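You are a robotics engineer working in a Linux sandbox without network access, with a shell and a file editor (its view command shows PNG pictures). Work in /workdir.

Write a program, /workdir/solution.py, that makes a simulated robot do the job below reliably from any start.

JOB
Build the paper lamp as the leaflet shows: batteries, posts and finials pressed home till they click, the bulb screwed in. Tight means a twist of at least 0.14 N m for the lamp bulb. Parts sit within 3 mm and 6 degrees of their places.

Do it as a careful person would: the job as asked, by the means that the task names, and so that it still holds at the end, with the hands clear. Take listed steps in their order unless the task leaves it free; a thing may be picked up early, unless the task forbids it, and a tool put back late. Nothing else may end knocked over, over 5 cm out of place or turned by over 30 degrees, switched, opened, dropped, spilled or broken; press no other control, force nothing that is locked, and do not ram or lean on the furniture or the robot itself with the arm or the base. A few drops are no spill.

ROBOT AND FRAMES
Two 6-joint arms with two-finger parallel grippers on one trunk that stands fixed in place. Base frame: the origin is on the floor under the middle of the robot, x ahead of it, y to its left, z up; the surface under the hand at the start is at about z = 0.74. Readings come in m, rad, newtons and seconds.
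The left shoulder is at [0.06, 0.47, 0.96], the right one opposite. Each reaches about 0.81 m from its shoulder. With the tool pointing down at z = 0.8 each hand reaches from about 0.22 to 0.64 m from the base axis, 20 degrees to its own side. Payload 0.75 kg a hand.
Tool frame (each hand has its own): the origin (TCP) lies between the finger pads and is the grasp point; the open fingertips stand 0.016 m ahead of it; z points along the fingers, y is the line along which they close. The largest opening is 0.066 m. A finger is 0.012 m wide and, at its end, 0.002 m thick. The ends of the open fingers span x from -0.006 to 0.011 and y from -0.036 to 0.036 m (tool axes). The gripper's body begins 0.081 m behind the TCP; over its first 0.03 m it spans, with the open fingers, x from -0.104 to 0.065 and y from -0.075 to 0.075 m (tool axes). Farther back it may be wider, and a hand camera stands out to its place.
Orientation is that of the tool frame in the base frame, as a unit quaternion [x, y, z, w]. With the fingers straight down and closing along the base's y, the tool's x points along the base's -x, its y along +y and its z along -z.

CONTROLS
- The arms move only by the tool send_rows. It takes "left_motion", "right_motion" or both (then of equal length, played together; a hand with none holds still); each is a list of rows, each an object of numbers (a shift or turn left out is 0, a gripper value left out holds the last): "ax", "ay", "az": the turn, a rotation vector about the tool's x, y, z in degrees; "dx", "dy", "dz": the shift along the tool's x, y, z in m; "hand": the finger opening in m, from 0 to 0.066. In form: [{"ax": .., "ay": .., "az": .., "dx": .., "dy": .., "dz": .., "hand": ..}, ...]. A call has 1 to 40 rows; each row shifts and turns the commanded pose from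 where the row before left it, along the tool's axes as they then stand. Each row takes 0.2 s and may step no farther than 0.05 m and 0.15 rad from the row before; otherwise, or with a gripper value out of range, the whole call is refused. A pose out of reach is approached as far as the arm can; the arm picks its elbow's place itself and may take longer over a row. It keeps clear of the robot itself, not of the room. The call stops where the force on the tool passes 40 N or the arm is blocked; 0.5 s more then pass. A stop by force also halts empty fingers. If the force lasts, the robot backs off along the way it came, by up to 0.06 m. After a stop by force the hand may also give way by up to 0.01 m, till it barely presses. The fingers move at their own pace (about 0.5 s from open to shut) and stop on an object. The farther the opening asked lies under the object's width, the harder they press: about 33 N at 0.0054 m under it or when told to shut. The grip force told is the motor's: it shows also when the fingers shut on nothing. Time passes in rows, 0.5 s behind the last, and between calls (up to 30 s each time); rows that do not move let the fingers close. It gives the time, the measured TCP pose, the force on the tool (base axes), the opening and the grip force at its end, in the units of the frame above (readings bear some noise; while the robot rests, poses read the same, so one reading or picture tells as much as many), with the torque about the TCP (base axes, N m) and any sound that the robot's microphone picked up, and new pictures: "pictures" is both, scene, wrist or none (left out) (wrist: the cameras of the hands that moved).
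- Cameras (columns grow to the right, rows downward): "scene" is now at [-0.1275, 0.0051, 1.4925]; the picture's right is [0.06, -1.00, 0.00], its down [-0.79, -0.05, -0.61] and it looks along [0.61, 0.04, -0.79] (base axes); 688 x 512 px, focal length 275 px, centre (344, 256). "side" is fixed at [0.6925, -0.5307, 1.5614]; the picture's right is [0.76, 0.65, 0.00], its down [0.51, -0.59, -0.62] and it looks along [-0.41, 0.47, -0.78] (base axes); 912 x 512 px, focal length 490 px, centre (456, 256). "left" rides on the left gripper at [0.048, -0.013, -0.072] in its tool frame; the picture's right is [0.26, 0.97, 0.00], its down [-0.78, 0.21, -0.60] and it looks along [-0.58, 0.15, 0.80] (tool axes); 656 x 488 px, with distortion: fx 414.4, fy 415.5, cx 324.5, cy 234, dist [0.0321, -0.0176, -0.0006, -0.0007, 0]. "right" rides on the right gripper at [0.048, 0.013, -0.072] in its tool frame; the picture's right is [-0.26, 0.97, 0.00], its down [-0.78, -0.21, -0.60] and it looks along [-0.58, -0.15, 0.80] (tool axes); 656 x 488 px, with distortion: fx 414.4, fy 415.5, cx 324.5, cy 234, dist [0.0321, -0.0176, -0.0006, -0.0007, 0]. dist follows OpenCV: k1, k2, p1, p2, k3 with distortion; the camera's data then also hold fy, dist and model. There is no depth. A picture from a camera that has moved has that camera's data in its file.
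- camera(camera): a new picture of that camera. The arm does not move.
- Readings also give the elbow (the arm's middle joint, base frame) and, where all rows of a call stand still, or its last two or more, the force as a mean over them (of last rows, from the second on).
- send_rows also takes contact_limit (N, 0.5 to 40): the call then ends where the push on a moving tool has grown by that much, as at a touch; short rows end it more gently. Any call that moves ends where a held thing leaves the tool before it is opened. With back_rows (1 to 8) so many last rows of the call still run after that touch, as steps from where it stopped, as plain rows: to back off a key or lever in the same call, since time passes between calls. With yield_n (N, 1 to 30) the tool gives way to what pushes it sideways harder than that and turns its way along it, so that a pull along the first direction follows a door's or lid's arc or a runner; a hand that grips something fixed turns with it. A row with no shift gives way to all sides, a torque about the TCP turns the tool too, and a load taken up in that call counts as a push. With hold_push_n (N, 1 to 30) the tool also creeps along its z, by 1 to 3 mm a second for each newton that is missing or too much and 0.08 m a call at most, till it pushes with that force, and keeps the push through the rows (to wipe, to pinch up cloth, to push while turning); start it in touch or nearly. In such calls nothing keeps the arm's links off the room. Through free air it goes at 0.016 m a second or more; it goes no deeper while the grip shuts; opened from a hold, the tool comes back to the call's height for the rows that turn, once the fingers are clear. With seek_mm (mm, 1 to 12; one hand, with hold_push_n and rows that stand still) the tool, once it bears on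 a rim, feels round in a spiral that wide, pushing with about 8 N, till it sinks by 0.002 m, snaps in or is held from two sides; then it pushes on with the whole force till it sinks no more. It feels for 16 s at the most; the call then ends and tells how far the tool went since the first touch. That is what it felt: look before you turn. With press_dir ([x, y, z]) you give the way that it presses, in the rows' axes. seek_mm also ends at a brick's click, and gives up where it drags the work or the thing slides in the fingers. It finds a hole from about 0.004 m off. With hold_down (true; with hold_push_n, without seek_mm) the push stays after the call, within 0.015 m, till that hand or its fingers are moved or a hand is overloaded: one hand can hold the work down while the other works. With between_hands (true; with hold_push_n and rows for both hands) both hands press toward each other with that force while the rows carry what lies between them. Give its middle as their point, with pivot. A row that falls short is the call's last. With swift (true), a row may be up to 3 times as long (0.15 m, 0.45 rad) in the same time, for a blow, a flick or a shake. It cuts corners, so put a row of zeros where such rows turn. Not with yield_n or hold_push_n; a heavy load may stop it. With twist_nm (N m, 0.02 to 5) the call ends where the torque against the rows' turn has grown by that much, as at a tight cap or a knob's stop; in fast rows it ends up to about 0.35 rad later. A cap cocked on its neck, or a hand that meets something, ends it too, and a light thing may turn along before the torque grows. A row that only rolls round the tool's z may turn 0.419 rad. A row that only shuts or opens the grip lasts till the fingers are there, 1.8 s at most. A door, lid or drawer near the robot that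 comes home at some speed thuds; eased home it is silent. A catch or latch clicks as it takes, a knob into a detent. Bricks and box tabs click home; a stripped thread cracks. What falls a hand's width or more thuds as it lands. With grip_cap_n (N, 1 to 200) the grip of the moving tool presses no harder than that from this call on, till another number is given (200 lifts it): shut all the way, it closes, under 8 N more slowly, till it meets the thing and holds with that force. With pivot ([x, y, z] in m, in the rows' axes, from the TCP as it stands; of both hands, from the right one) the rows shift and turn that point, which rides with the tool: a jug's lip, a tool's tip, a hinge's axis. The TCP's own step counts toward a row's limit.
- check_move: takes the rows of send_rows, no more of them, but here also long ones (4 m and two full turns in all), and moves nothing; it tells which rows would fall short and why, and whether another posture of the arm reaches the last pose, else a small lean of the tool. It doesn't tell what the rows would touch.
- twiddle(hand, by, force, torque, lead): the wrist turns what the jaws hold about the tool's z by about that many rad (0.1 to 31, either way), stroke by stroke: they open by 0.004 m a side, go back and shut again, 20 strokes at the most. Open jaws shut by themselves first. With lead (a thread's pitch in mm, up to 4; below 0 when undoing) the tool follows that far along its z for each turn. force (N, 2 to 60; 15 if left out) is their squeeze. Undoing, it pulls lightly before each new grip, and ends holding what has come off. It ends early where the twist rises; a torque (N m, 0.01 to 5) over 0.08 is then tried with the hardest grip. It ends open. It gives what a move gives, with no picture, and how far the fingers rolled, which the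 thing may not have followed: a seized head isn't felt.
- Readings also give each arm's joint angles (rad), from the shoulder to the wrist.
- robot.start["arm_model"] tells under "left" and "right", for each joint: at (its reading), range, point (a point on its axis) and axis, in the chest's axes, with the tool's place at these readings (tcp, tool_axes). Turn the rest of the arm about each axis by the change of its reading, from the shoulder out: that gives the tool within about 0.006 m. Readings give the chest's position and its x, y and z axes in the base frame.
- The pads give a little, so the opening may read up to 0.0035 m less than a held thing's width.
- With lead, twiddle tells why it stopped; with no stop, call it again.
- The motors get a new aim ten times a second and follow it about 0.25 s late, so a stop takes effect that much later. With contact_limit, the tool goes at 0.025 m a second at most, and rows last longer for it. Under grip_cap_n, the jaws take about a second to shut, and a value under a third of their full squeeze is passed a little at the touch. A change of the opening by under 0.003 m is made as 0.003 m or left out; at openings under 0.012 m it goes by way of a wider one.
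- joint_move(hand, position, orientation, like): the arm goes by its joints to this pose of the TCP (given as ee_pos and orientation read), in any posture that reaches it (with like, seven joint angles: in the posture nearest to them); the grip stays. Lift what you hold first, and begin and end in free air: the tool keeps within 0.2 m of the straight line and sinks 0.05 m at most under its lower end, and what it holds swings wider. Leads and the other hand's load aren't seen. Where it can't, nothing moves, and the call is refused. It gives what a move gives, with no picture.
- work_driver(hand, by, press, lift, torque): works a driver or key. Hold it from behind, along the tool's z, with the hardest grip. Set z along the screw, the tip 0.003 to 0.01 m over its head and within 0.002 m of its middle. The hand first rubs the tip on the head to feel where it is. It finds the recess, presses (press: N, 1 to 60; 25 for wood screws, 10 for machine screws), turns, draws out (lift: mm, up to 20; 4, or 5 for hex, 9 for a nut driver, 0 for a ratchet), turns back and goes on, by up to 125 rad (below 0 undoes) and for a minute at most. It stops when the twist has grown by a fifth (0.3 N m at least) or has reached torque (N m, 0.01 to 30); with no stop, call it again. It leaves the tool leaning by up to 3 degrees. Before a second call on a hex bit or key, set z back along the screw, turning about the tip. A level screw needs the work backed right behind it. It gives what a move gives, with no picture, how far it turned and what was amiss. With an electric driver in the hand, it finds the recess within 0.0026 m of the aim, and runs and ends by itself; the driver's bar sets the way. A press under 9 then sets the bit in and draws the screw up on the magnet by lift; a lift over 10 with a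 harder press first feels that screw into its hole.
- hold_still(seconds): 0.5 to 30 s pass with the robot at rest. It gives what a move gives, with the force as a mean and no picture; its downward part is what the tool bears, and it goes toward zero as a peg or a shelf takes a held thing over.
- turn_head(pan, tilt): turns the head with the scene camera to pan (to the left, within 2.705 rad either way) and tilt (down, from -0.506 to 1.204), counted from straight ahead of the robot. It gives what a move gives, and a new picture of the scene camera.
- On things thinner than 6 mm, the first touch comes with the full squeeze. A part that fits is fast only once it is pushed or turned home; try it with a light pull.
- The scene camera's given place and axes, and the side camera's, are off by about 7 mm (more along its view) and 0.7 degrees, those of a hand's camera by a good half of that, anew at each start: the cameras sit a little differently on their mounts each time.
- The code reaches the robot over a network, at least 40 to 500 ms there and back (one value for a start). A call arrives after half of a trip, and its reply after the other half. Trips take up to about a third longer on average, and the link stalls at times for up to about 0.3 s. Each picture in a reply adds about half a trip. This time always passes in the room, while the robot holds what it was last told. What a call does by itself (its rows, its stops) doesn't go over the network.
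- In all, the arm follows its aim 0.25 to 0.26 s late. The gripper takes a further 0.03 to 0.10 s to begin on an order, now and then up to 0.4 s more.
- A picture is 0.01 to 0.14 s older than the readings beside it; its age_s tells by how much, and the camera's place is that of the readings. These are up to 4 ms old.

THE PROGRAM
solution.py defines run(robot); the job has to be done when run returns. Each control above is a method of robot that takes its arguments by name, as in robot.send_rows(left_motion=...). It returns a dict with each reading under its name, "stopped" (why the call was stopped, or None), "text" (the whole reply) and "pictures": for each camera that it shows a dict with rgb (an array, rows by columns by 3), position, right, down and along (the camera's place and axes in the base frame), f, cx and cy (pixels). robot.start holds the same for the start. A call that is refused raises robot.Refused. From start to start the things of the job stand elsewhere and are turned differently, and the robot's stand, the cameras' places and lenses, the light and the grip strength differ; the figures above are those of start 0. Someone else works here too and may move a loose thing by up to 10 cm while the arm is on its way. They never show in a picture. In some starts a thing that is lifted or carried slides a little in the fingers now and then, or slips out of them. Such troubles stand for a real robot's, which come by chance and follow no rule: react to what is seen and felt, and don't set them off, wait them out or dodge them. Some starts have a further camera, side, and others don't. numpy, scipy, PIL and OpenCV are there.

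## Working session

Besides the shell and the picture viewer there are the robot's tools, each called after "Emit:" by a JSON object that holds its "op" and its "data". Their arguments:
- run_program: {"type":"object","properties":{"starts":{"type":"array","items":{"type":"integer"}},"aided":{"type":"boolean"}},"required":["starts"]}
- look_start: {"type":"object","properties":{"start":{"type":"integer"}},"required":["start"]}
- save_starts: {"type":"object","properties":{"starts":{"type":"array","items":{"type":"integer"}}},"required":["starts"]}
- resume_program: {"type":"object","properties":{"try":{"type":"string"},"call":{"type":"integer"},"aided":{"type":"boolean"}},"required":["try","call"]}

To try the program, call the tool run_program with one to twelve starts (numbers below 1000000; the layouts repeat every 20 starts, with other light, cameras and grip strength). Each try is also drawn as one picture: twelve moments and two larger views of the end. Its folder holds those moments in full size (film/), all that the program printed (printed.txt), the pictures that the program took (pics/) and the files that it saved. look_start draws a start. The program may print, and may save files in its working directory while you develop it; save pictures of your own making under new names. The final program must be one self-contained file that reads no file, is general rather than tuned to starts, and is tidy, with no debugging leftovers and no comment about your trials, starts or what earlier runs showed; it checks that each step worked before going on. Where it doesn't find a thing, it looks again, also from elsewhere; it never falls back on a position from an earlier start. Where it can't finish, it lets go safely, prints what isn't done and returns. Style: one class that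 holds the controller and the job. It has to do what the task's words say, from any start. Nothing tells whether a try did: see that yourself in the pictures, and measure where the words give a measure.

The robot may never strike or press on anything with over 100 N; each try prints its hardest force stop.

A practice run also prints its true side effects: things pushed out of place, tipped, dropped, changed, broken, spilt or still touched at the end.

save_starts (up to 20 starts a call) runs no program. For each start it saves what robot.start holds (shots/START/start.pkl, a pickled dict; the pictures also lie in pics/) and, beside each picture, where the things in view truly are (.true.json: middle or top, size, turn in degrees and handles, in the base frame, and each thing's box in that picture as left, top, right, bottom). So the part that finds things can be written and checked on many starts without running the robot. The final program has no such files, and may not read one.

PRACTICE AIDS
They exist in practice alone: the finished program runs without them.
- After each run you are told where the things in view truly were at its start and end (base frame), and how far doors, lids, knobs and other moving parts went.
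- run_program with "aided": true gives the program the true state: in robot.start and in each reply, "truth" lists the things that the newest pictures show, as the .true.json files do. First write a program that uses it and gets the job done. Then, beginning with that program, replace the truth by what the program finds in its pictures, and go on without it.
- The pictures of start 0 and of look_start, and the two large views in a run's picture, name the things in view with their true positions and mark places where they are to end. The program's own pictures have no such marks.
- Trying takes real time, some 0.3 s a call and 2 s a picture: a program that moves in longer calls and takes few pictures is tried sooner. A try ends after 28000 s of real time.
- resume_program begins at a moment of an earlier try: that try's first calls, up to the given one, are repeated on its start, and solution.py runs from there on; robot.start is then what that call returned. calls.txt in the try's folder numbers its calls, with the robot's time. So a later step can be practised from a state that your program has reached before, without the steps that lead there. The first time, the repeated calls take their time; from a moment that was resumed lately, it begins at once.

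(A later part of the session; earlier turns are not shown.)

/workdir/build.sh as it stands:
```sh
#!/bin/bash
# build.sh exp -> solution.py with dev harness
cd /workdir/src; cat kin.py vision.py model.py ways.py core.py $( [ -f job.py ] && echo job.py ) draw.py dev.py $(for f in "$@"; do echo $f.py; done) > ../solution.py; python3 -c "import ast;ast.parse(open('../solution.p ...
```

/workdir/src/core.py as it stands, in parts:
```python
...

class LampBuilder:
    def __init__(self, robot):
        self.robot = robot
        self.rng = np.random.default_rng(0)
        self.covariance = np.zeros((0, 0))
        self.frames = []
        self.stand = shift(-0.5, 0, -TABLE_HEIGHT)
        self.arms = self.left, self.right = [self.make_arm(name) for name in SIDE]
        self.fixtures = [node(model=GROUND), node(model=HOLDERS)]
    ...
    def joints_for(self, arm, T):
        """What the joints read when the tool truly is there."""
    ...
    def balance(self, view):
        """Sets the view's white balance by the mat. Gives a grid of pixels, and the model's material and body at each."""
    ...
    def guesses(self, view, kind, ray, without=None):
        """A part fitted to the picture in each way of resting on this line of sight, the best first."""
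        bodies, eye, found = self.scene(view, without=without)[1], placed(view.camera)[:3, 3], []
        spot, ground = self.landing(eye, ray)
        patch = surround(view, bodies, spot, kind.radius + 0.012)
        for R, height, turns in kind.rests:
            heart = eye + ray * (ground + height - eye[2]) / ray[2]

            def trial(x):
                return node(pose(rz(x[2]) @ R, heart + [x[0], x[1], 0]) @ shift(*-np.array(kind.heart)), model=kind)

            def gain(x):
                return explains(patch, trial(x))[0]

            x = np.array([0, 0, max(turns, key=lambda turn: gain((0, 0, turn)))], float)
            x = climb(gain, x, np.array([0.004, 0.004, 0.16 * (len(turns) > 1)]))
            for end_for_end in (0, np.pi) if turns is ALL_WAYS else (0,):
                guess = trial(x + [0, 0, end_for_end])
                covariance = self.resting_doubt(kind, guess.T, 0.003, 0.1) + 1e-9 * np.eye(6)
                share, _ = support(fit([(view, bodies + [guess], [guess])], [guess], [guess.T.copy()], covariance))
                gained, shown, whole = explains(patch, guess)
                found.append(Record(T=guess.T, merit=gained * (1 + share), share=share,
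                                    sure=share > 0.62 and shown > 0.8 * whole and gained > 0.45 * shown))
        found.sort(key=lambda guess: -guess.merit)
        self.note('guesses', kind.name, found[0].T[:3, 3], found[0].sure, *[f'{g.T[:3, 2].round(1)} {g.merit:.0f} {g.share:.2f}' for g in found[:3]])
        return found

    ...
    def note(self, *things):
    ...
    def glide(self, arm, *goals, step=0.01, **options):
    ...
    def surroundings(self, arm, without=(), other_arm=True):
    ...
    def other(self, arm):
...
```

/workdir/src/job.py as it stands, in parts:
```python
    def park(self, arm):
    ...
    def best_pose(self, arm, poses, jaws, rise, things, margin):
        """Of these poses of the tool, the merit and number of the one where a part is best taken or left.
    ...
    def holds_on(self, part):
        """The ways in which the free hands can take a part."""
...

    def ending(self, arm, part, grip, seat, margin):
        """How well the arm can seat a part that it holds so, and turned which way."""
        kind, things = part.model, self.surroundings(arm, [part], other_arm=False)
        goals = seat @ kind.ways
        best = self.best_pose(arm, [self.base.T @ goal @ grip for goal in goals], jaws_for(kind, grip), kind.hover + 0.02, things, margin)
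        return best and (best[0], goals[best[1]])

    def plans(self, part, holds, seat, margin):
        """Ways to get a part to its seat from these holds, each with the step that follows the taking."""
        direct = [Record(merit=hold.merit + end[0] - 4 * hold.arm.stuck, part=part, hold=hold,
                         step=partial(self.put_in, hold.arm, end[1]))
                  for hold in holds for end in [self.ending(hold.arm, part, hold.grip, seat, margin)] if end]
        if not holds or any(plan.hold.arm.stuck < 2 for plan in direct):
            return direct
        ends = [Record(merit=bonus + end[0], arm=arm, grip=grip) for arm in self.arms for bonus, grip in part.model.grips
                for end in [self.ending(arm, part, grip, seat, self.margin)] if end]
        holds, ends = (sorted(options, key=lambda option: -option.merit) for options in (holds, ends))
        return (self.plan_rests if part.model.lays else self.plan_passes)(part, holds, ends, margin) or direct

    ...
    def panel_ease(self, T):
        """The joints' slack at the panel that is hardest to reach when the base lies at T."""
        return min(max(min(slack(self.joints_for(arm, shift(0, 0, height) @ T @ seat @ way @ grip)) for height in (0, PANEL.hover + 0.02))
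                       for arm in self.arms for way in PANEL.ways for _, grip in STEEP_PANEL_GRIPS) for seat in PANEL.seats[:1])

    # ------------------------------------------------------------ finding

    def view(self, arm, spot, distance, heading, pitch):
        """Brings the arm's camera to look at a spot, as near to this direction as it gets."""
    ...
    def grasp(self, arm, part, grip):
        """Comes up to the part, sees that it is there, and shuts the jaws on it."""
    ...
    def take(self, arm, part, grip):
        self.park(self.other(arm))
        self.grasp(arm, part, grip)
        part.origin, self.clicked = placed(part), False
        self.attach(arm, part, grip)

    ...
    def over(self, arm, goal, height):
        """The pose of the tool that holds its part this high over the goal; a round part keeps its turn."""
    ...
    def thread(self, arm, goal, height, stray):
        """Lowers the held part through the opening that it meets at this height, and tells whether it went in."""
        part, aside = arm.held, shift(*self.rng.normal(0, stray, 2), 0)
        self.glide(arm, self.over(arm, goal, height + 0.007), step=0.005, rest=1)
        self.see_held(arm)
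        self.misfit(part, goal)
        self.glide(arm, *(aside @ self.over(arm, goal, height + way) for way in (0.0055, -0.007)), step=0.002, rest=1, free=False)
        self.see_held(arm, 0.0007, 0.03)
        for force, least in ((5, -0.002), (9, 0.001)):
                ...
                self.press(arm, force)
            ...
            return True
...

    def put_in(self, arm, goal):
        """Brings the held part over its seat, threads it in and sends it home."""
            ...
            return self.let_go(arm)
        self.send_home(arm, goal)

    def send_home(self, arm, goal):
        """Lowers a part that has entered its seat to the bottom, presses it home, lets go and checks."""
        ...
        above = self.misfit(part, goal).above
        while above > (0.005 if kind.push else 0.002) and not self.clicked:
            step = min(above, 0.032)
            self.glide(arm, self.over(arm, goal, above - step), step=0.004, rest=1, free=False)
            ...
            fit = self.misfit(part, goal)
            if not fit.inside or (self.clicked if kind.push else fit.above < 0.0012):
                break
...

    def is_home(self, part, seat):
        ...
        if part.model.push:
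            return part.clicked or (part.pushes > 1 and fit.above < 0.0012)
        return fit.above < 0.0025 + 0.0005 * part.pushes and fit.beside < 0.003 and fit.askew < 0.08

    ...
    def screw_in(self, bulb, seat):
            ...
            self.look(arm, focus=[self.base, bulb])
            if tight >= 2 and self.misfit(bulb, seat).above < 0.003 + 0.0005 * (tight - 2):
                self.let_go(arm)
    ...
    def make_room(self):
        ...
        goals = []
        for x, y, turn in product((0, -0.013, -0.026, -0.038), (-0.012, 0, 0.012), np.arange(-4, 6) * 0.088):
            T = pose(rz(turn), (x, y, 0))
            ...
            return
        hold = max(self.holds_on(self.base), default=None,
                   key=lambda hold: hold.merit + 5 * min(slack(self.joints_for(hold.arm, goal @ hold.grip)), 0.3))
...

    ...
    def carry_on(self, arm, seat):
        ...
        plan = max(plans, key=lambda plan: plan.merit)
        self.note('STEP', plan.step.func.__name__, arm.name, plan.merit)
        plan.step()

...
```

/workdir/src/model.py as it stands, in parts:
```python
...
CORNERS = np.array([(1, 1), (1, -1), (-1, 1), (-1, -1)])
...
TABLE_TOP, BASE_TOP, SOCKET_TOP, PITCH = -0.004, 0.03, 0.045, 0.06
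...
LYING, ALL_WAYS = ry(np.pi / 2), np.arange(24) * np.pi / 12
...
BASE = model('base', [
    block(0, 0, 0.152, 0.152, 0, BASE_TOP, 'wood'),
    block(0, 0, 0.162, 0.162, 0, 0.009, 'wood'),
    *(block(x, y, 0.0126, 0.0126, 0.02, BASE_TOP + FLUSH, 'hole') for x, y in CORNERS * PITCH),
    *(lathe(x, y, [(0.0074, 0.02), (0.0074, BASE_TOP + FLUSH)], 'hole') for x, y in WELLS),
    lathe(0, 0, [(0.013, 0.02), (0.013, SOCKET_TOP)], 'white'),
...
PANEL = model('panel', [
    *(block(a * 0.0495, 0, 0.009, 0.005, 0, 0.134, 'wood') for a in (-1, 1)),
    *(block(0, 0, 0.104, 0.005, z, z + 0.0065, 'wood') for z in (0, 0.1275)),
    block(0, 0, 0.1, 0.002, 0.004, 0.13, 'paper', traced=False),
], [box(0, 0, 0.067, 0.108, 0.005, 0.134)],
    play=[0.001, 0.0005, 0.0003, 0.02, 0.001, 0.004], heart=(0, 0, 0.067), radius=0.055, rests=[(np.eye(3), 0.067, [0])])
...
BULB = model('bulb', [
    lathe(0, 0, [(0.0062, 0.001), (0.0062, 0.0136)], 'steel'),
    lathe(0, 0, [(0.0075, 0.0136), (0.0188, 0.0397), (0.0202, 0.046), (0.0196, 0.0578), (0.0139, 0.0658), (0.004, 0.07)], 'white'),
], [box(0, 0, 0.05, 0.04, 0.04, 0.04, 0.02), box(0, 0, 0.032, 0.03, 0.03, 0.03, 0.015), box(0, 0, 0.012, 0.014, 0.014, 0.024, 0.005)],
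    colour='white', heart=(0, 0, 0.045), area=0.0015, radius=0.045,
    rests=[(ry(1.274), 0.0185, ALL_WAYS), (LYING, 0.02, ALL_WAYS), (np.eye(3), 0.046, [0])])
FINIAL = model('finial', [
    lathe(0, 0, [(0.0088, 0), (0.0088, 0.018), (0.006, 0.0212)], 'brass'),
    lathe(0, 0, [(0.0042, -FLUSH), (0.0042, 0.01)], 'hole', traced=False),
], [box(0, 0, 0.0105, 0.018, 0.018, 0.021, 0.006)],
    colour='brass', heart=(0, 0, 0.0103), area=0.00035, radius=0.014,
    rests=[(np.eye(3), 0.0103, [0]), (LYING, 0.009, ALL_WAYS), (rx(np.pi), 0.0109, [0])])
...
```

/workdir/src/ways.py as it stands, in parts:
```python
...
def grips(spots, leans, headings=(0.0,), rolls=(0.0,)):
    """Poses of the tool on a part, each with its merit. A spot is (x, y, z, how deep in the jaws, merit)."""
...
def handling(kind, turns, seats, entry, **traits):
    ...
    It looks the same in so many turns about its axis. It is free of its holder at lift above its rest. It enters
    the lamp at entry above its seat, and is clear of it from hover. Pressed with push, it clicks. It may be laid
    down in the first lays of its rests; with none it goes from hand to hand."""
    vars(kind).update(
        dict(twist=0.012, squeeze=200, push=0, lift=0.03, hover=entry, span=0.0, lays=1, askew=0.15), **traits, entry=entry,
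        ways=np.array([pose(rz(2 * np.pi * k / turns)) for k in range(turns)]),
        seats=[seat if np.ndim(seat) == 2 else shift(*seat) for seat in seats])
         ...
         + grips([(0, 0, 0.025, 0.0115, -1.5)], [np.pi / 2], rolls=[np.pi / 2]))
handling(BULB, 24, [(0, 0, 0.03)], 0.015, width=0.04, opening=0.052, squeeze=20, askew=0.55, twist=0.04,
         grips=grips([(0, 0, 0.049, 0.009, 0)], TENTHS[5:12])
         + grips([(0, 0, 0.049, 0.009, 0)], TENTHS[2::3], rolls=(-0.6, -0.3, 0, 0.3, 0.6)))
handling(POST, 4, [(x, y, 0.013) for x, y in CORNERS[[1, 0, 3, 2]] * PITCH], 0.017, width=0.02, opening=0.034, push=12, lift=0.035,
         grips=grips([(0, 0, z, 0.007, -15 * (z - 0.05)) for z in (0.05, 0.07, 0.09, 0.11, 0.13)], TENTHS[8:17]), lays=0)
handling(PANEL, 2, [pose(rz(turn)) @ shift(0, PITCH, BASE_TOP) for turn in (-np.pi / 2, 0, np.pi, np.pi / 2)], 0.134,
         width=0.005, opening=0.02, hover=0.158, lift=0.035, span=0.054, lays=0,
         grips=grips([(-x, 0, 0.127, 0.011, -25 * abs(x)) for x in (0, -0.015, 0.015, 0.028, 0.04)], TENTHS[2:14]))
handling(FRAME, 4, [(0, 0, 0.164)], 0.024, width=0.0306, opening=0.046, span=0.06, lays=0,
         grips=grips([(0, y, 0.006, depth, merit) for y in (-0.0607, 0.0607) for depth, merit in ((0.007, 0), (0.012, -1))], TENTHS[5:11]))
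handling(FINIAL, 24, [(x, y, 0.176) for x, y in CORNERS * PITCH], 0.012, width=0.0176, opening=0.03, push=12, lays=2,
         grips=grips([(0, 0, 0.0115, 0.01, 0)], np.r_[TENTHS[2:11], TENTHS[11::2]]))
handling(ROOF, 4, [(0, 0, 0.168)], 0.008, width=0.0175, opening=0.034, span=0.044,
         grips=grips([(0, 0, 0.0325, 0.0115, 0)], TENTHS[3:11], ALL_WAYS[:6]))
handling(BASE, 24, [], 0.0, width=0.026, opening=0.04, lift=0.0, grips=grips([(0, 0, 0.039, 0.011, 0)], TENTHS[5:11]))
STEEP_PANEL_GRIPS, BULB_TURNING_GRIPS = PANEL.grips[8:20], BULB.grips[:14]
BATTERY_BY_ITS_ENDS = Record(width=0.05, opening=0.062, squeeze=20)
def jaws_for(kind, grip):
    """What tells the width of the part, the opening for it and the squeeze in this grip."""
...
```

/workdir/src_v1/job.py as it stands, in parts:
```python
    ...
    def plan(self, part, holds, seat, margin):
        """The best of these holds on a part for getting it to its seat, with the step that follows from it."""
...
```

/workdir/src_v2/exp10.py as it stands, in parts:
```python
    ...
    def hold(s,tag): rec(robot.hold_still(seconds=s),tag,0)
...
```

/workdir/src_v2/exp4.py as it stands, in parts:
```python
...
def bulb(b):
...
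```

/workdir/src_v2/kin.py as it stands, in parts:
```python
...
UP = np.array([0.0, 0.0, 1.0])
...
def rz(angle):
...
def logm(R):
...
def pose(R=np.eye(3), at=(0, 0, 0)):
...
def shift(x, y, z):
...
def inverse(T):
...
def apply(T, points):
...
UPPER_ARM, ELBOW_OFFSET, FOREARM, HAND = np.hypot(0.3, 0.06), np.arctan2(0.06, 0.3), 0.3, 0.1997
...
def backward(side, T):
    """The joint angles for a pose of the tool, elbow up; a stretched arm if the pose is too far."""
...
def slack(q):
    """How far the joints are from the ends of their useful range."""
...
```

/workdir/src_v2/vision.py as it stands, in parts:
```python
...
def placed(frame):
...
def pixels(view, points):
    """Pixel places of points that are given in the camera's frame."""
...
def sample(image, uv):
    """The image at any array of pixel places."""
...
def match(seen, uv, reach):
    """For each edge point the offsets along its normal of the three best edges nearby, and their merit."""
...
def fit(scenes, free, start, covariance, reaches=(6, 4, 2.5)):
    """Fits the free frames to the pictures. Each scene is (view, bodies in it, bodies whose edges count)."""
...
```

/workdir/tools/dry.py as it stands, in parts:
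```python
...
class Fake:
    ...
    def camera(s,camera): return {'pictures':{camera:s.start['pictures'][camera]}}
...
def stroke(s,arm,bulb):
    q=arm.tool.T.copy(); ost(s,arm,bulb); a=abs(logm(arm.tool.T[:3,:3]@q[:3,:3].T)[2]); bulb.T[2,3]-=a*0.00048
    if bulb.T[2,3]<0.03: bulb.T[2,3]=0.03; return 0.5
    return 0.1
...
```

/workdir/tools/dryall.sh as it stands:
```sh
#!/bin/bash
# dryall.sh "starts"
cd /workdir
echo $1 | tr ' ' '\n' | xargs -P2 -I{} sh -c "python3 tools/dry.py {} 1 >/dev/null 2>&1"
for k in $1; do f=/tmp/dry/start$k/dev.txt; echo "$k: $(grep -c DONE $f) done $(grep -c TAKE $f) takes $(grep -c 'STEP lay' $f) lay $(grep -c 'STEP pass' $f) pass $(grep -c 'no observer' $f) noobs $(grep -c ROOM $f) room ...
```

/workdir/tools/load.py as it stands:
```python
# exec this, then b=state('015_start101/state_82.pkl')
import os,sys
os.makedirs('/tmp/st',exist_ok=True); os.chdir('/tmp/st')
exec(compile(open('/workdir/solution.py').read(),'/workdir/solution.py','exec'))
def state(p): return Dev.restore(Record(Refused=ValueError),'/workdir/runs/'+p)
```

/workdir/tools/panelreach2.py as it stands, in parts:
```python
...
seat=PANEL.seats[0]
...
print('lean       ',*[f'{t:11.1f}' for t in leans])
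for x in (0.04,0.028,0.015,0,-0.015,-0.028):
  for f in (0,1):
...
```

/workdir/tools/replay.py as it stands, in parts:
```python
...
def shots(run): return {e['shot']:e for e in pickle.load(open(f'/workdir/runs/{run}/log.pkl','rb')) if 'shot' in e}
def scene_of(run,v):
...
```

```bash
cd /workdir; cat >> tools/panelreach2.py <<'E'
def ease(B,G0,h0):
    return max(min(slack(q) if q[2]>ELBOW_OFFSET+0.05 else -1 for h in (h0,PANEL.hover+0.02) for q in [backward(s,inverse(shift(0.06,-s*0.47,0.96))@shift(0,0,h)@B@seat@W@G)]) for s in (-1,1) for W in PANEL.ways for _,G in G0)
sets=[((0.03,0.9),0),((0.036,1.0),0),((0.0,1.0),0.015),((0.0,1.2),0.02),((0.0,1.3),0.02),((0.015,1.3),0.02),((-0.015,1.0),0.01)]
print(sets)
for x in (0.44,0.465,0.49,0.51,0.545,0.59):
  for y in (0,0.05):
    print(x,y,*[' '.join('%3d'%(100*max(-0.09,ease(pose(rz(t),(x,y,0.749)),grips([(a,0,0.127,0.011,0)],[l]),h))) for (a,l),h in sets)+' |' for t in (0,0.25,0.48)])
E
sed -i 's/^leans=.*/leans=TENTHS[9:15]/; s/^for x in (0.04,0.028,0.015,0,-0.015,-0.028)/for x in (0.036,0.03,0.015,0,-0.015)/' tools/panelreach2.py; python3 tools/panelreach2.py; for s in 100 105 107 108 109; do grep -v 'stops so far' runs/015_start$s/dev.txt | grep -m1 -A400 'TAKE panel' | awk '/DONE panel/{exit} {print}' | grep -E 'RETRY|SETBACK|AGAIN|misfit|pressed' | uniq | awk '{ if ($3=="misfit") {s=$0; sub(/\] \[.*/,"",s); n=split(s,a," "); printf "%s ", a[n]} else printf "%s ", $3 $4} END {print ""}'; done
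```

```text
lean                0.9         1.0         1.1         1.2         1.3         1.4
  0.036 0      7.0/   0    7.1/   0    5.3/   0   -0.6/   3   -3.6/  11   -3.0/  20
  0.036 1      6.4/   0    6.2/   0    4.6/   0   -2.0/   5   -4.1/  13   -3.3/  22
  0.030 0      7.0/   0    2.3/   0    1.2/   0   -2.7/  21   -5.2/  30   -5.2/  38
  0.030 1      5.2/   0    1.7/   0    0.9/  13   -4.1/  23   -5.2/  32   -5.2/  99
  0.015 0      0.8/   4    0.8/  14   -4.0/  22   -5.2/  30   -5.2/  37   -5.2/  99
  0.015 1      0.8/   7   -0.4/  16   -5.2/  24   -5.2/  32   -5.2/  39   -5.2/  99
  0.000 0      0.8/  12    0.8/  16   -5.0/  20   -5.2/  26   -5.2/  32   -5.2/  99
  0.000 1      0.8/  12   -2.0/  16   -5.0/  20   -5.2/  26   -5.2/  32   -5.2/  99
 -0.015 0      1.2/   0   -0.5/   2   -4.2/   6   -4.6/  11   -4.7/  17   -4.7/  23
 -0.015 1     -0.9/   3   -3.8/   6   -4.6/  10   -4.6/  14   -4.7/  20   -4.7/  26
[((0.03, 0.9), 0), ((0.036, 1.0), 0), ((0.0, 1.0), 0.015), ((0.0, 1.2), 0.02), ((0.0, 1.3), 0.02), ((0.015, 1.3), 0.02), ((-0.015, 1.0), 0.01)]
0.44 0  -9  14  41  43  41  38  46 |  41  38  40  47  50  49  41 |  18  13  14  23  21  20  15 |
0.44 0.05  37  44  53  51  48  46  55 |  44  42  46  55  59  57  47 |  20  18  21  30  31  29  23 |
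0.465 0  -9  -9  14  35  33  31  26 |  20  36  45  49  49  46  45 |  24  17  18  27  25  23  18 |
0.465 0.05   7  25  44  44  41  39  47 |  48  46  49  57  56  53  50 |  24  21  24  34  34  32  25 |
0.49 0  -9  -9  -9  18  25  21  -9 |  -9   6  42  45  43  39  48 |  29  22  22  28  28  27  22 |
0.49 0.05  -9  -9  18  36  34  31  27 |  30  43  53  52  50  47  54 |  30  25  27  37  36  35  28 |
0.51 0  -9  -9  -9  -9   2  -9  -9 |  -9  -9  23  39  37  33  36 |   7  26  26  29  31  30  25 |
0.51 0.05  -9  -9  -9  25  27  24  -9 |   1  23  47  46  44  41  50 |  34  29  30  38  39  37  31 |
0.545 0  -9  -9  -9  -9  -9  -9  -9 |  -9  -9  -9  19  25  20  -9 |  -9  -9  31  31  36  34  32 |
0.545 0.05  -9  -9  -9  -9  -9  -9  -9 |  -9  -9  11  35  34  30  26 |   1  24  36  39  43  42  36 |
0.59 0  -9  -9  -9  -9  -9  -9  -9 |  -9  -9  -9  -9  -9  -9  -9 |  -9  -9  -9  19  26  19  -9 |
0.59 0.05  -9  -9  -9  -9  -9  -9  -9 |  -9  -9  -9  -9   0  -9  -9 |  -9  -9   6  36  34  30  26 |
SETBACKthe 164.6 154.7 pressed5 133.1 136.5 128.9 97.8 65.2 32.6 4.4 4.6 pressed4 4.1 pressed8 3.8 0.9 
165.9 148.2 144.8 126.1 92.1 56.3 25.1 15.6 pressed4 15.4 pressed8 14.5 14.7 AGAINpanel SETBACKthe -1. 
SETBACKthe 168.9 154.2 pressed5 134.4 RETRY 162.9 154.2 pressed5 135.2 RETRY 164.5 154.7 pressed5 135.3 141.5 133.1 pressed5 118. 84.1 52.4 20.9 1.1 -0.5 
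SETBACKthe 168.1 154.2 pressed5 135.2 RETRY 166.8 153.5 pressed5 134.5 RETRY 165.8 154.4 pressed5 134. RETRY 167.5 158.5 pressed5 138. 140.2 131.5 pressed5 109.8 77.4 44.8 13.1 6.8 pressed4 6.7 pressed8 6.3 4.3 AGAINpanel SETBACKthe -0.1 
SETBACKthe 168.5 150.4 136.7 123.2 88.8 54.5 20.4 16. pressed4 16.2 pressed8 15.1 16.2 AGAINpanel SETBACKthe -0.1 
```

```bash
cd /workdir; cat > tools/ed.py <<'E'
def sub(f,a,b,n=1):
    f='/workdir/'+(f if '/' in f else 'src/'+f); s=open(f).read(); assert s.count(a)>=1,(f,a); assert n==0 or s.count(a)==n,(f,a,s.count(a)); open(f,'w').write(s.replace(a,b))
def between(f,a,b,new):
    f='/workdir/src/'+f; s=open(f).read(); i=s.index(a); j=s.index(b,i); open(f,'w').write(s[:i]+new+s[j:])
E
python3 - <<'E'
exec(open('/workdir/tools/ed.py').read())
sub('ways.py',"[(0, 0, 0.03)], 0.015,","[(0, 0, 0.0306)], 0.0145,")
sub('ways.py',"[(x, y, 0.013) for x, y in CORNERS[[1, 0, 3, 2]] * PITCH], 0.017","[(x, y, 0.014) for x, y in CORNERS[[1, 0, 3, 2]] * PITCH], 0.016")
sub('ways.py',"np.pi / 2)], 0.134,","np.pi / 2)], 0.135,")
sub('ways.py',"hover=0.158, lift=0.035, span=0.054, lays=0,","hover=0.159, lift=0.035, span=0.054, lays=0, slides=(0, 0.011, 0.022),")
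sub('ways.py',"grips([(-x, 0, 0.127, 0.011, -25 * abs(x)) for x in (0, -0.015, 0.015, 0.028, 0.04)]","grips([(x, 0, 0.127, 0.011, -25 * abs(x)) for x in (0, 0.015, 0.034, -0.015, -0.028, -0.04)]")
sub('ways.py',"[(0, 0, 0.164)], 0.024","[(0, 0, 0.1652)], 0.024")
sub('ways.py',"(x, y, 0.176)","(x, y, 0.1772)")
sub('ways.py',"[(0, 0, 0.168)]","[(0, 0, 0.1694)]")
sub('ways.py',"lays=1, askew=0.15), **traits, entry=entry,\n        ways","lays=1, askew=0.15, slides=(0,)),\n        **traits, entry=entry, ways")
sub('ways.py',"""It may be laid
    down in the first lays of its rests; with none it goes from hand to hand.""","""It may be let go
    at one of slides above its seat where the hand has no room lower down. It may be laid down in the first lays of
    its rests; with none it goes from hand to hand.""")
sub('ways.py',"STEEP_PANEL_GRIPS, BULB_TURNING_GRIPS = PANEL.grips[8:20], BULB.grips[:14]","""FAR_PANEL_GRIPS = grips([(0.034, 0, 0.127, 0.011, 0), (0, 0, 0.143, 0.011, -0.08)], [1.0]) + grips([(0, 0, 0.149, 0.011, -0.16)], [1.2])
BULB_TURNING_GRIPS = BULB.grips[:14]""")
between('job.py',"    def ending(","    def plans(",'''    def ending(self, arm, part, grip, seat, margin):
        """How well the arm can seat a part that it holds so, turned which way, and how far the part slides by itself."""
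        kind, things = part.model, self.surroundings(arm, [part], other_arm=False)
        goals = seat @ kind.ways
        for slide in kind.slides:
            poses = [shift(0, 0, slide) @ self.base.T @ goal @ grip for goal in goals]
            best = self.best_pose(arm, poses, jaws_for(kind, grip), kind.hover + 0.02 - slide, things, margin)
            if best is not None:
                return Record(merit=best[0] - 50 * slide, goal=goals[best[1]], slide=slide)
        return None

''')
sub('job.py',"""hold.merit + end[0] - 4 * hold.arm.stuck, part=part, hold=hold,
                         step=partial(self.put_in, hold.arm, end[1]))""","""hold.merit + end.merit - 4 * hold.arm.stuck, part=part, hold=hold,
                         step=partial(self.put_in, hold.arm, end.goal, end.slide))""")
sub('job.py',"Record(merit=bonus + end[0], arm","Record(merit=bonus + end.merit, arm")
between('job.py',"        return min(max(min(slack(self.joints_for(arm, shift(0, 0, height) @ T @ seat","    # ------------------------------------------------------------ finding",'''        return max(merit + min(slack(self.joints_for(arm, shift(0, 0, height) @ T @ PANEL.seats[0] @ way @ grip)) for height in (0, PANEL.hover))
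                   for arm in self.arms for way in PANEL.ways for merit, grip in FAR_PANEL_GRIPS)

''')
sub('job.py',"def put_in(self, arm, goal):","def put_in(self, arm, goal, slide):")
sub('job.py',"""        self.send_home(arm, goal)

    def send_home(self, arm, goal):""","""        self.send_home(arm, goal, slide)

    def send_home(self, arm, goal, slide=0):""")
sub('job.py',"""        while above > (0.005 if kind.push else 0.002) and not self.clicked:
            step = min(above, 0.032)""","""        while above > slide + (0.005 if kind.push else 0.002) and not self.clicked:
            step = min(above - slide, 0.032)""")
sub('job.py',"else fit.above < 0.0012):","else fit.above < 0.001 + 1.4 * slide):")
sub('job.py',"part.pushes > 1 and fit.above < 0.0012","part.pushes > 1 and fit.above < 0.0008")
sub('job.py',"fit.above < 0.0025 + 0.0005 * part.pushes","fit.above < 0.002 + 0.0003 * part.pushes")
sub('job.py',"above < 0.003 + 0.0005 * (tight - 2)","above < 0.0025 + 0.0005 * (tight - 2)")
sub('job.py',"""        self.glide(arm, *(aside @ self.over(arm, goal, height + way) for way in (0.0055, -0.007)), step""","""        depth = np.clip(0.08 * height, 0.007, 0.012)
        self.glide(arm, *(aside @ self.over(arm, goal, height + way) for way in (0.0055, -depth)), step""")
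sub('job.py',"product((0, -0.013, -0.026, -0.038), (-0.012, 0, 0.012), np.arange(-4, 6) * 0.088)","product((0, -0.014, -0.028, -0.041), (-0.012, 0, 0.012), np.arange(-4, 6) * 0.092)")
sub('job.py',"self.note('STEP', plan.step.func.__name__, arm.name, plan.merit)","self.note('STEP', plan.step.func.__name__, arm.name, plan.merit, plan.step.args[-1] if plan.step.func == self.put_in else '')")
sub('tools/dry.py',"if bulb.T[2,3]<0.03: bulb.T[2,3]=0.03","if bulb.T[2,3]<0.031: bulb.T[2,3]=0.031")
E
./build.sh full; time tools/dryall.sh "0 1 2 3 4 5 6 7 8 9 10 11 12 13 14 15 16 17"
```

```text
Still running in the background as job /tmp/bash_jobs.1000/e331f1314483 (pid 8225).
```

```bash
cat /tmp/bash_jobs.1000/e331f1314483/stdout | cut -c1-220; cd /workdir; grep -h ROOM /tmp/dry/start{0,1,2,3,4,5,6,7,8,9,10,11,12,13,14,15,16,17}/dev.txt | cut -d' ' -f4- | tr -s ' ' | tr '\n' ';'; cat tools/replay.py; ls shots
```

```text
0: 17 done 17 takes 0 lay 1 pass 0 noobs 1 room |   | [415 1106] pics 297 cpu 35.92
1: 17 done 17 takes 0 lay 0 pass 0 noobs 1 room |   | [408 1128] pics 296 cpu 33.68
2: 17 done 19 takes 2 lay 1 pass 0 noobs 1 room |   | [433 1115] pics 306 cpu 54.46
3: 17 done 18 takes 1 lay 2 pass 0 noobs 1 room |   | [453 1183] pics 320 cpu 44.42
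4: 17 done 19 takes 2 lay 0 pass 0 noobs 0 room |   | [416 1132] pics 301 cpu 46.88
5: 17 done 19 takes 2 lay 1 pass 0 noobs 1 room |   | [435 1131] pics 305 cpu 55.13
6: 17 done 18 takes 1 lay 1 pass 0 noobs 1 room |   | [408 1073] pics 296 cpu 63.28
7: 17 done 18 takes 1 lay 0 pass 0 noobs 0 room |   | [398 1079] pics 292 cpu 45.81
8: 17 done 20 takes 3 lay 1 pass 0 noobs 1 room |   | [448 1166] pics 312 cpu 66.26
9: 17 done 18 takes 1 lay 1 pass 0 noobs 1 room |   | [431 1113] pics 304 cpu 54.95
10: 17 done 19 takes 2 lay 2 pass 0 noobs 1 room |   | [436 1142] pics 310 cpu 98.66
11: 17 done 18 takes 1 lay 1 pass 0 noobs 1 room |   | [425 1107] pics 298 cpu 61.9
12: 17 done 17 takes 0 lay 1 pass 0 noobs 4 room |   2 a straight way is out of reach  | [452 1211] pics 299 cpu 56.16
13: 17 done 19 takes 2 lay 1 pass 0 noobs 1 room |   | [439 1185] pics 299 cpu 68.2
14: 17 done 20 takes 3 lay 1 pass 0 noobs 1 room |   | [457 1196] pics 314 cpu 98.33
15: 17 done 19 takes 2 lay 0 pass 0 noobs 0 room |   | [400 1065] pics 289 cpu 69.35
16: 17 done 19 takes 2 lay 1 pass 0 noobs 1 room |   | [452 1173] pics 315 cpu 93.82
17: 2 done 4 takes 1 lay 0 pass 0 noobs 4 room |   6 a straight way is out of reach 1 there is no room to turn the bulb 2 a straight way is out of reach 1 there is no room to turn the bulb 1 a straight way is out of reac
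[0. 0. 0.] [ 0. 0. -0.276] 0.2924 left;[0. 0. 0.] [ 0. 0. -0.092] 0.3108 right;[0. 0. 0.] [0. 0. 0.276] 0.2924 right;[-0.014 0.012 0. ] [0. 0. 0.368] 0.2453 left;[0. 0. 0.] [ 0. 0. -0.276] 0.2924 left;[0. 0. 0.] [0. 0. 0.092] 0.3108 left;[0. 0. 0.] [ 0. 0. -0.276] 0.2924 left;[0. 0. 0.] [0. 0. 0.276] 0.2924 right;[-0.014 0.012 0. ] [0. 0. 0.276] 0.2632 left;[0. 0. 0.] [ 0. 0. -0.276] 0.2924 left;[ 0. -0.012 0. ] [ 0. 0. -0.276] 0.1095 right;[-0.028 0. 0. ] [0. 0. 0.368] 0.2542 right;[-0.028 0. 0. ] [0. 0. 0.368] 0.2542 right;[-0.028 0. 0. ] [0. 0. 0.368] 0.2542 right;[0. 0. 0.] [0. 0. 0.276] 0.2924 right;[0. 0. 0.] [0. 0. 0.368] 0.282 left;[0. 0. 0.] [0. 0. 0.368] 0.2832 left;[0. 0.012 0. ] [0. 0. 0.46] -0.01534 right;[-0.041 0.012 0. ] [0. 0. 0.46] 0.1352 right;[-0.041 0.012 0. ] [0. 0. 0.46] 0.1352 right;[-0.041 0.012 0. ] [0. 0. 0.46] 0.1352 right;# replay helpers: shots(run) -> log entries; scene_of(run,entry,view_index) -> view,bodies
exec(open('/workdir/tools/base.py').read())
KINDS={k.name:k for k in (GROUND,HOLDERS,BASE,POST,PANEL,FRAME,BATTERY,BULB,FINIAL,ROOF,GRIPPER)}
def shots(run): return {e['shot']:e for e in pickle.load(open(f'/workdir/runs/{run}/log.pkl','rb')) if 'shot' in e}
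def scene_of(run,v):
    f=picture_file(run,v['call']); j=json.load(open(f.replace('.png','.json'))); j['rgb']=cv2.imread(f)[...,::-1]
    view=make_view(j,node(v['C'].copy())); bodies=[]; k=0; g=0
    for n,T in v['bodies']:
        if n=='finger': bodies.append(node(T.copy(),None,FINGERS[k%2])); k+=1
        elif n=='gripper':
            if HANDS[g]!=v['h']: bodies.append(node(T.copy(),None,GRIPPER))
            g+=1
        else: bodies.append(node(T.copy(),None,KINDS[n]))
    return view,bodies
def grid_of(view,bodies,step=3):
    grid=np.stack(np.meshgrid(*(np.arange(1.0,n-1,step) for n in view.size)),-1)
    d,m,_,o=cast(view,bodies,grid.reshape(-1,2)); s=grid.shape[:2]
    return sample(view.tone,grid),m.reshape(s),o.reshape(s),d.reshape(s)
0
1
10
11
12
13
14
15
16
17
18
19
2
3
4
5
6
7
8
9
```

```bash
cd /workdir; python3 - <<'E'
exec(open('/workdir/tools/ed.py').read())
between('job.py',"        hold = max(self.holds_on(self.base), default=None,","        self.park(self.other(arm))\n        self.grasp(arm, self.base, grip)",'''        self.note('ROOM', goal[:3, 3], logm(goal[:3, :3]), merit)
        things, holds = self.surroundings(self.left, [self.base], other_arm=False), []
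        for arm in [arm for arm in self.arms if arm.held is None]:
            choice = [G for _, grip in BASE.grips for G in BASE.ways @ grip if slack(self.joints_for(arm, goal @ G)) > 100 * self.margin]
            best = self.best_pose(arm, [self.base.T @ G for G in choice], BASE, 0.0, things, self.margin)
            if best is not None:
                holds.append(Record(merit=best[0], arm=arm, grip=choice[best[1]]))
        if not holds:
            raise RuntimeError('the base is out of reach')
        hold = max(holds, key=lambda hold: hold.merit)
        self.move_base(hold.arm, hold.grip, goal)

    def move_base(self, arm, grip, goal):
        """Lifts the base just off the mat by its socket, and sets it down at the goal."""
''')
sub('core.py',"""                found.append(Record(T=guess.T, merit=gained * (1 + share), share=share,
""","""                merit = gained * (1 + share) * (1 + 0.15 * bore_agrees(view, guess.T) if kind is FINIAL else 1)
                found.append(Record(T=guess.T, merit=merit, share=share,
""")
sub('core.py',"""class LampBuilder:""","""def bore_agrees(view, T):
    \"\"\"1 if the end of a finial at T that faces the camera is open or shut as it should be, -1 if not, 0 if none faces it.\"\"\"
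    seen = inverse(placed(view.camera)) @ T
    eye = inverse(seen)[:3, 3] - FINIAL.heart
    if abs(eye[2]) < 0.3 * np.linalg.norm(eye):
        return 0
    circle, end = np.c_[np.cos(ALL_WAYS), np.sin(ALL_WAYS), 0 * ALL_WAYS], UP * 0.0212 * (eye[2] > 0)
    middle, rim = (np.median(sample(view.tone, pixels(view, apply(seen, end + r * circle)))[:, 2]) for r in (0.002, 0.0053))
    return 1 if (rim - middle > 0.45) == (eye[2] < 0) else -1


class LampBuilder:""")
E
./build.sh full; tools/dryall.sh "12 17 18 19" | cut -c1-250; grep -h -E 'ROOM|ease' /tmp/dry/start{12,17}/dev.txt; grep -h -E 'STEP put_in.* 0.0(11|22)' /tmp/dry/start{0,1,2,3,4,5,6,7,8,9,10,11,12,13,14,15,16,17,18,19}/dev.txt | cut -d' ' -f5- | tr '\n' ';'; grep -v 'stops so far' runs/015_start107/dev.txt | grep -E 'guesses finial|TAKE finial' | cut -c1-200 | tail -32
```

```text
12: 17 done 17 takes 0 lay 1 pass 0 noobs 4 room |   3 a straight way is out of reach  | [483 1241] pics 311 cpu 60.8
17: 17 done 19 takes 2 lay 2 pass 0 noobs 3 room |   2 the base is out of reach  | [456 1200] pics 309 cpu 82.57
18: 17 done 19 takes 2 lay 1 pass 0 noobs 1 room |   | [432 1112] pics 299 cpu 60.85
19: 17 done 18 takes 1 lay 0 pass 0 noobs 0 room |   | [387 1022] pics 288 cpu 60.6
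[4 6] ease -0.4
[4 6] ROOM [ 0.    -0.012  0.   ] [ 0.     0.    -0.276] 0.1095
[62 159] ease 0.1721
[62 159] ROOM [-0.028  0.     0.   ] [0.    0.    0.368] 0.2542
[72 183] ease 0.1721
[72 183] ROOM [-0.028  0.     0.   ] [0.    0.    0.368] 0.2542
[81 197] ease 0.1721
[81 197] ROOM [-0.028  0.     0.   ] [0.    0.    0.368] 0.2542
[4 5] ease -0.4
[4 5] ROOM [0.    0.012 0.   ] [0.   0.   0.46] -0.01534
[60 152] ease -0.4
[60 152] ROOM [-0.041  0.012  0.   ] [0.   0.   0.46] 0.1352
[60 152] ease -0.4
[60 152] ROOM [-0.041  0.012  0.   ] [0.   0.   0.46] 0.1352
right 0.3191 0.011;right 0.5659 0.011;right 0.05384 0.011;right 0.04994 0.011;right 0.4536 0.011;right -0.3725 0.022;right -0.3972 0.022;[13 15] guesses finial [-0.1337 -0.1282  0.009 ] True [-0.1  1.  -0. ] 578 0.90 [ 0. -0.  1.] 577 0.92 [-0. -0. -1.] 511 0.94
[13 15] guesses finial [-0.0226 -0.2715 -0.0001] True [-0.  0.  1.] 498 1.00 [-0.3  1.  -0. ] 487 0.96 [ 0. -0. -1.] 447 1.00
[15 19] guesses finial [-0.0661 -0.363  -0.    ] True [0. 0. 1.] 456 0.92 [-0. -0. -1.] 426 0.90 [ 0.  1. -0.] 407 0.72
[17 24] guesses finial [-0.0694 -0.0024  0.0212] False [ 0.  0. -1.] 52 0.00 [-0.  0.  1.] 39 0.00 [ 0.2 -1.  -0. ] 4 0.01
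[38 52] guesses finial [-0.0697  0.0066  0.    ] False [ 0. -0.  1.] 37 0.00 [ 0.  0. -1.] 36 0.01 [-0.2  1.   0. ] 0 0.00
[42 57] guesses finial [-0.1215 -0.4343  0.005 ] True [-0.  1.  0.] 462 0.92 [ 0. -1. -0.] 402 0.93 [-0. -0.  1.] 380 0.74
[774 1137] TAKE finial [-0.0227 -0.2704  0.0004] right z [-0.2027  0.7566 -0.6216] at [-0.0002  0.0008  0.0109] put_in 4.117
[777 1154] guesses finial [-0.0229 -0.2705  0.0004] True [-0.  0.  1.] 853 0.99 [-0.  0. -1.] 657 0.66 [ 0.2 -1.   0. ] 536 0.50
[809 1198] TAKE finial [-0.0658 -0.3618  0.0001] right z [-0.3894  0.     -0.9211] at [-0.0004  0.      0.0106] put_in 4.174
[812 1214] guesses finial [-0.0671 -0.3625  0.0003] True [0. 0. 1.] 575 0.93 [-0. -0. -1.] 426 0.86 [ 0.5 -0.9  0. ] 258 0.21
[840 1246] TAKE finial [-0.1206 -0.4343  0.0039] right z [ 0.7833  0.     -0.6216] at [0.0008 0.     0.0109] put_in 2.983
[843 1258] guesses finial [-0.1205 -0.4296  0.004 ] True [0. 1. 0.] 384 0.65 [ 0. -1. -0.] 373 0.59 [0. 0. 1.] 303 0.48
[961 1396] TAKE finial [-0.0604 -0.2437  0.0098] right z [ 0.8415  0.     -0.5403] at [0.0008 0.     0.011 ] put_in 4.308
[964 1402] guesses finial [-0.0673 -0.2268  0.01  ] True [ 0.4 -0.9 -0. ] 705 0.97 [-0.4  0.9 -0. ] 647 0.96 [0. 0. 1.] 425 0.47
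[964 1402] TAKE finial [-0.0673 -0.2268  0.01  ] right z [ 0.9636  0.     -0.2675] at [0.001  0.     0.0112] put_in 5.016
[966 1408] guesses finial [-0.067  -0.2279  0.0085] True [ 0.4 -0.9  0. ] 738 0.99 [-0.4  0.9 -0. ] 557 0.62 [0. 0. 1.] 402 0.37
[1000 1456] TAKE finial [-0.1336 -0.1291  0.008 ] right z [0.9917 0.     0.1288] at [0.001  0.     0.0116] put_in 3.221
[1009 1488] TAKE finial [-0.1334 -0.1278  0.0093] right z [0.9917 0.     0.1288] at [0.001  0.     0.0116] put_in 3.644
[1011 1494] guesses finial [-0.1353 -0.1182  0.0007] True [-0.  0.  1.] 612 0.82 [-0.  0. -1.] 492 0.81 [-0.2 -1.   0. ] 373 0.34
[1011 1494] TAKE finial [-0.1353 -0.1182  0.0007] right z [ 0.      0.1987 -0.9801] at [0.     0.0002 0.0105] put_in 4.823
[1013 1504] guesses finial [-0.1348 -0.1183  0.0003] True [0. 0. 1.] 488 0.68 [-0. -0. -1.] 377 0.69 [-0.2 -1.  -0. ] 268 0.10
```

```bash
cd /workdir; python3 - <<'E'
exec(open('/workdir/tools/ed.py').read())
sub('job.py',"""            choice = [G for _, grip in BASE.grips for G in BASE.ways @ grip if slack(self.joints_for(arm, goal @ G)) > 100 * self.margin]
""","""            stops = [(G, *(self.joints_for(arm, T @ G) for T in (self.base.T, goal))) for _, grip in BASE.grips for G in BASE.ways @ grip]
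            choice = [G for G, first, last in stops if slack(last) > 70 * self.margin and np.abs(last - first).max() < 1.5]
""")
E
./build.sh full; cat tools/base.py; cat > tools/guesstest.py <<'E'
exec(open('/workdir/tools/replay.py').read())
import re
for run in sys.argv[1:]:
    S=shots(run); last=None
    for l in open(f'/workdir/runs/{run}/dev.txt'):
        m=re.match(r'\[\d+ \d+\] see (\d+)',l)
        if m: last=int(m[1])
        m=re.match(r'\[(\d+) \d+\] guesses finial \[(.*?)\] (True|False)',l)
        if m and (m[3]=='True' or int(m[1])>100):
            at=np.array(m[2].split(),float); view,bodies=scene_of(run,S[last]['views'][0])
            bodies=[b for b in bodies if not(b.model is FINIAL and np.linalg.norm(apply(b.T,FINIAL.heart)[:2]-at[:2])<0.025)]
            b=LampBuilder.__new__(LampBuilder); b.scene=lambda v,*a,**k:(v,bodies,()); b.base=bodies[2]; b.balance(view)
            eye=view.camera.T[:3,3]
            g=b.guesses(view,FINIAL,np.r_[at[:2],0.01]-eye)
            g=b.guesses(view,FINIAL,apply(g[0].T,FINIAL.heart)-eye)
            print(run[-3:],last,at[:2].round(2),g[0].sure,*[f'{x.T[:3,2].round(1)} {x.merit:.0f} {x.share:.2f} b{bore_agrees(view,x.T)} |' for x in g[:3]])
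E
python3 tools/guesstest.py 015_start107 015_start109 015_start108 015_start103 015_start117| tr -s ' ' | sed 's/-0\. /0 /g; s/0\. /0 /g; s/-0\.\]/0]/g'
```

```text
import pickle,sys,time,json,glob
def load(*names):
    for f in names: exec(compile(open(f'/workdir/src/{f}.py').read(),f'/workdir/src/{f}.py','exec'),globals())
load('kin','vision','model','ways')
np.set_printoptions(precision=4,suppress=True,linewidth=200)
HANDS=('left','right')
exec(open('/workdir/src/draw.py').read())
def picture_file(run,call):
    cams=[int(l.split()[0]) for l in open(f'/workdir/runs/{run}/calls.txt') if l.split()[-1]=='camera']
    files=sorted(f for f in glob.glob(f'/workdir/runs/{run}/pics/*.png') if '/000_' not in f)
    files.sort(key=lambda f:int(f.split('/')[-1].split('_')[0]))
    return files[cams.index(call)-len(cams)]Traceback (most recent call last):
  File "/workdir/tools/guesstest.py", line 12, in <module>
    b=LampBuilder.__new__(LampBuilder); b.scene=lambda v,*a,**k:(v,bodies,()); b.base=bodies[2]; b.balance(view)
      ^^^^^^^^^^^
NameError: name 'LampBuilder' is not defined
```

```bash
cd /workdir; sed -i "s/^import re/import re; load('core')/" tools/guesstest.py; python3 tools/guesstest.py 015_start107 015_start109 015_start108 015_start103 015_start117| tr -s ' ' | sed 's/-0\. /0 /g; s/0\. /0 /g; s/-0\.\]/0]/g'
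```

```text
107 1 [-0.13 -0.13] True [-0.1 1. 0 ] 669 0.92 b1 | [ 0 0 1.] 665 0.91 b1 | [0 0 -1.] 434 0.94 b-1 |
107 1 [-0.02 -0.27] True [0 0 1.] 560 1.00 b1 | [-0.3 1. 0 ] 558 0.97 b1 | [ 0 0 -1.] 370 1.00 b-1 |
107 2 [-0.07 -0.36] True [0 0 1.] 525 0.91 b1 | [ 0 1. 0] 473 0.74 b1 | [0 0 -1.] 361 0.91 b-1 |
107 12 [-0.12 -0.43] True [0 1. 0.] 510 0.90 b1 | [ 0 -1. 0] 458 0.95 b1 | [0 0 1.] 420 0.74 b1 |
107 209 [-0.02 -0.27] True [0 0 1.] 977 0.99 b1 | [ 0.2 -1. 0 ] 602 0.47 b1 | [ 0 0 -1.] 556 0.66 b-1 |
107 218 [-0.07 -0.36] True [0 0 1.] 661 0.93 b1 | [0 0 -1.] 362 0.86 b-1 | [ 0.5 -0.9 0 ] 264 0.23 b0 |
107 228 [-0.12 -0.43] False [ 0 -1. 0] 436 0.59 b1 | [0 1. 0.] 351 0.71 b-1 | [0 0 1.] 331 0.44 b1 |
107 265 [-0.07 -0.23] True [ 0.4 -0.9 0 ] 842 0.97 b1 | [-0.4 0.9 0 ] 575 0.96 b-1 | [0 0 1.] 518 0.47 b1 |
107 266 [-0.07 -0.23] True [ 0.4 -0.9 0 ] 738 0.99 b0 | [-0.4 0.9 0 ] 557 0.62 b0 | [0 0 1.] 463 0.38 b1 |
107 279 [-0.14 -0.12] True [0 0 1.] 700 0.82 b1 | [0 0 -1.] 420 0.81 b-1 | [-0.1 -1. 0 ] 419 0.27 b1 |
107 280 [-0.13 -0.12] True [0 0 1.] 564 0.68 b1 | [0 0 -1.] 321 0.69 b-1 | [-0.2 -1. 0 ] 267 0.10 b0 |
109 1 [ 0.09 -0.3 ] True [0 0 1.] 712 1.00 b1 | [-0.5 0.9 0 ] 661 0.91 b1 | [ 0 0 -1.] 467 1.00 b-1 |
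109 2 [-0.01 -0.32] True [0 0 1.] 690 0.97 b1 | [ 0 1. 0] 610 0.80 b1 | [0 0 -1.] 479 0.96 b-1 |
109 2 [-0.07 -0.34] True [ 0 0 1.] 696 0.99 b1 | [ 0.1 1. 0 ] 599 0.78 b1 | [0 0 -1.] 481 0.95 b-1 |
109 2 [-0.1 -0.53] True [1. 0.3 0 ] 534 0.70 b1 | [ 0 0 1.] 388 0.72 b1 | [-1. -0.3 0 ] 351 0.69 b-1 |
109 201 [-0.01 -0.32] True [0 0 1.] 934 0.97 b1 | [-0.2 -1. 0 ] 584 0.42 b1 | [0 0 -1.] 546 0.63 b-1 |
109 221 [-0.07 -0.34] False [0 0 1.] 568 0.61 b1 | [0 0 -1.] 346 0.69 b-1 | [ 0.4 -0.9 0 ] 329 0.18 b1 |
109 230 [ 0.09 -0.29] True [0 0 1.] 659 0.74 b1 | [ 0 0 -1.] 400 0.77 b-1 | [-0.3 -1. 0 ] 395 0.25 b1 |
109 244 [ 0.01 -0.42] True [ 0.1 -1. 0 ] 770 0.87 b1 | [-0.1 1. 0 ] 472 0.68 b-1 | [0 0 1.] 440 0.37 b1 |
109 245 [ 0.01 -0.42] False [ 0.1 -1. 0 ] 522 0.60 b0 | [-0.1 1. 0 ] 500 0.52 b0 | [ 0 0 1.] 365 0.22 b1 |
108 1 [ 0.09 -0.14] True [0 0 1.] 813 0.99 b1 | [-0.6 0.8 0 ] 799 0.99 b1 | [ 0 0 -1.] 540 1.00 b-1 |
108 1 [ 0.01 -0.32] True [0 0 1.] 644 0.99 b1 | [-0.3 0.9 0 ] 589 0.84 b1 | [ 0 0 -1.] 427 1.00 b-1 |
108 1 [ 0.09 -0.24] True [0 0 1.] 742 0.99 b1 | [-0.5 0.8 0 ] 705 0.92 b1 | [ 0 0 -1.] 496 1.00 b-1 |
108 2 [-0.07 -0.29] True [0 0 1.] 680 0.98 b1 | [ 0.1 1. 0 ] 585 0.76 b1 | [0 0 -1.] 477 0.97 b-1 |
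108 228 [ 0.01 -0.32] True [0 0 1.] 937 0.97 b1 | [-0.4 -0.9 0 ] 606 0.48 b1 | [ 0 0 -1.] 535 0.63 b-1 |
108 236 [-0.07 -0.29] True [0 0 1.] 613 0.76 b1 | [0 0 -1.] 350 0.77 b-1 | [ 0.7 -0.7 0 ] 340 0.23 b1 |
108 245 [ 0.09 -0.24] True [0 0 1.] 619 0.77 b1 | [ 0 0 -1.] 353 0.75 b-1 | [-1. 0.2 0 ] 346 0.23 b1 |
108 253 [ 0.08 -0.14] True [0 0 1.] 843 0.86 b1 | [-1. -0.3 0 ] 773 0.75 b1 | [ 0 0 -1.] 555 0.87 b-1 |
103 2 [ 0 -0.29] True [0 0 1.] 670 0.99 b1 | [0 1. 0] 613 0.84 b1 | [0 0 -1.] 470 1.00 b-1 |
103 4 [ 0.08 -0.31] True [0 0 1.] 634 1.00 b1 | [-0.7 0.7 0 ] 510 0.70 b1 | [ 0 0 -1.] 430 1.00 b-1 |
103 12 [ 0.03 -0.35] True [0 0 1.] 629 1.00 b1 | [-0.9 0.5 0 ] 541 0.79 b1 | [ 0 0 -1.] 384 1.00 b-1 |
103 12 [-0.16 -0.44] True [0.1 1. 0 ] 532 0.88 b1 | [0 0 1.] 435 0.76 b1 | [-0.1 -1. 0 ] 373 0.98 b-1 |
117 1 [-0.07 -0.24] True [0 0 1.] 633 0.96 b1 | [-0.1 1. 0 ] 566 0.80 b1 | [ 0 0 -1.] 436 0.94 b-1 |
117 1 [-0.07 -0.2 ] True [-0.1 1. 0 ] 572 0.84 b1 | [0 0 1.] 565 0.78 b1 | [ 0 0 -1.] 412 0.87 b-1 |
117 1 [0 -0.36] True [0 0 1.] 586 1.00 b1 | [-0.2 1. 0 ] 541 0.85 b1 | [0 0 -1.] 398 0.99 b-1 |
117 2 [ 0.07 -0.4 ] True [ 0 0 1.] 517 0.93 b1 | [-0.1 1. 0 ] 499 0.79 b1 | [0 0 -1.] 351 0.94 b-1 |
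```

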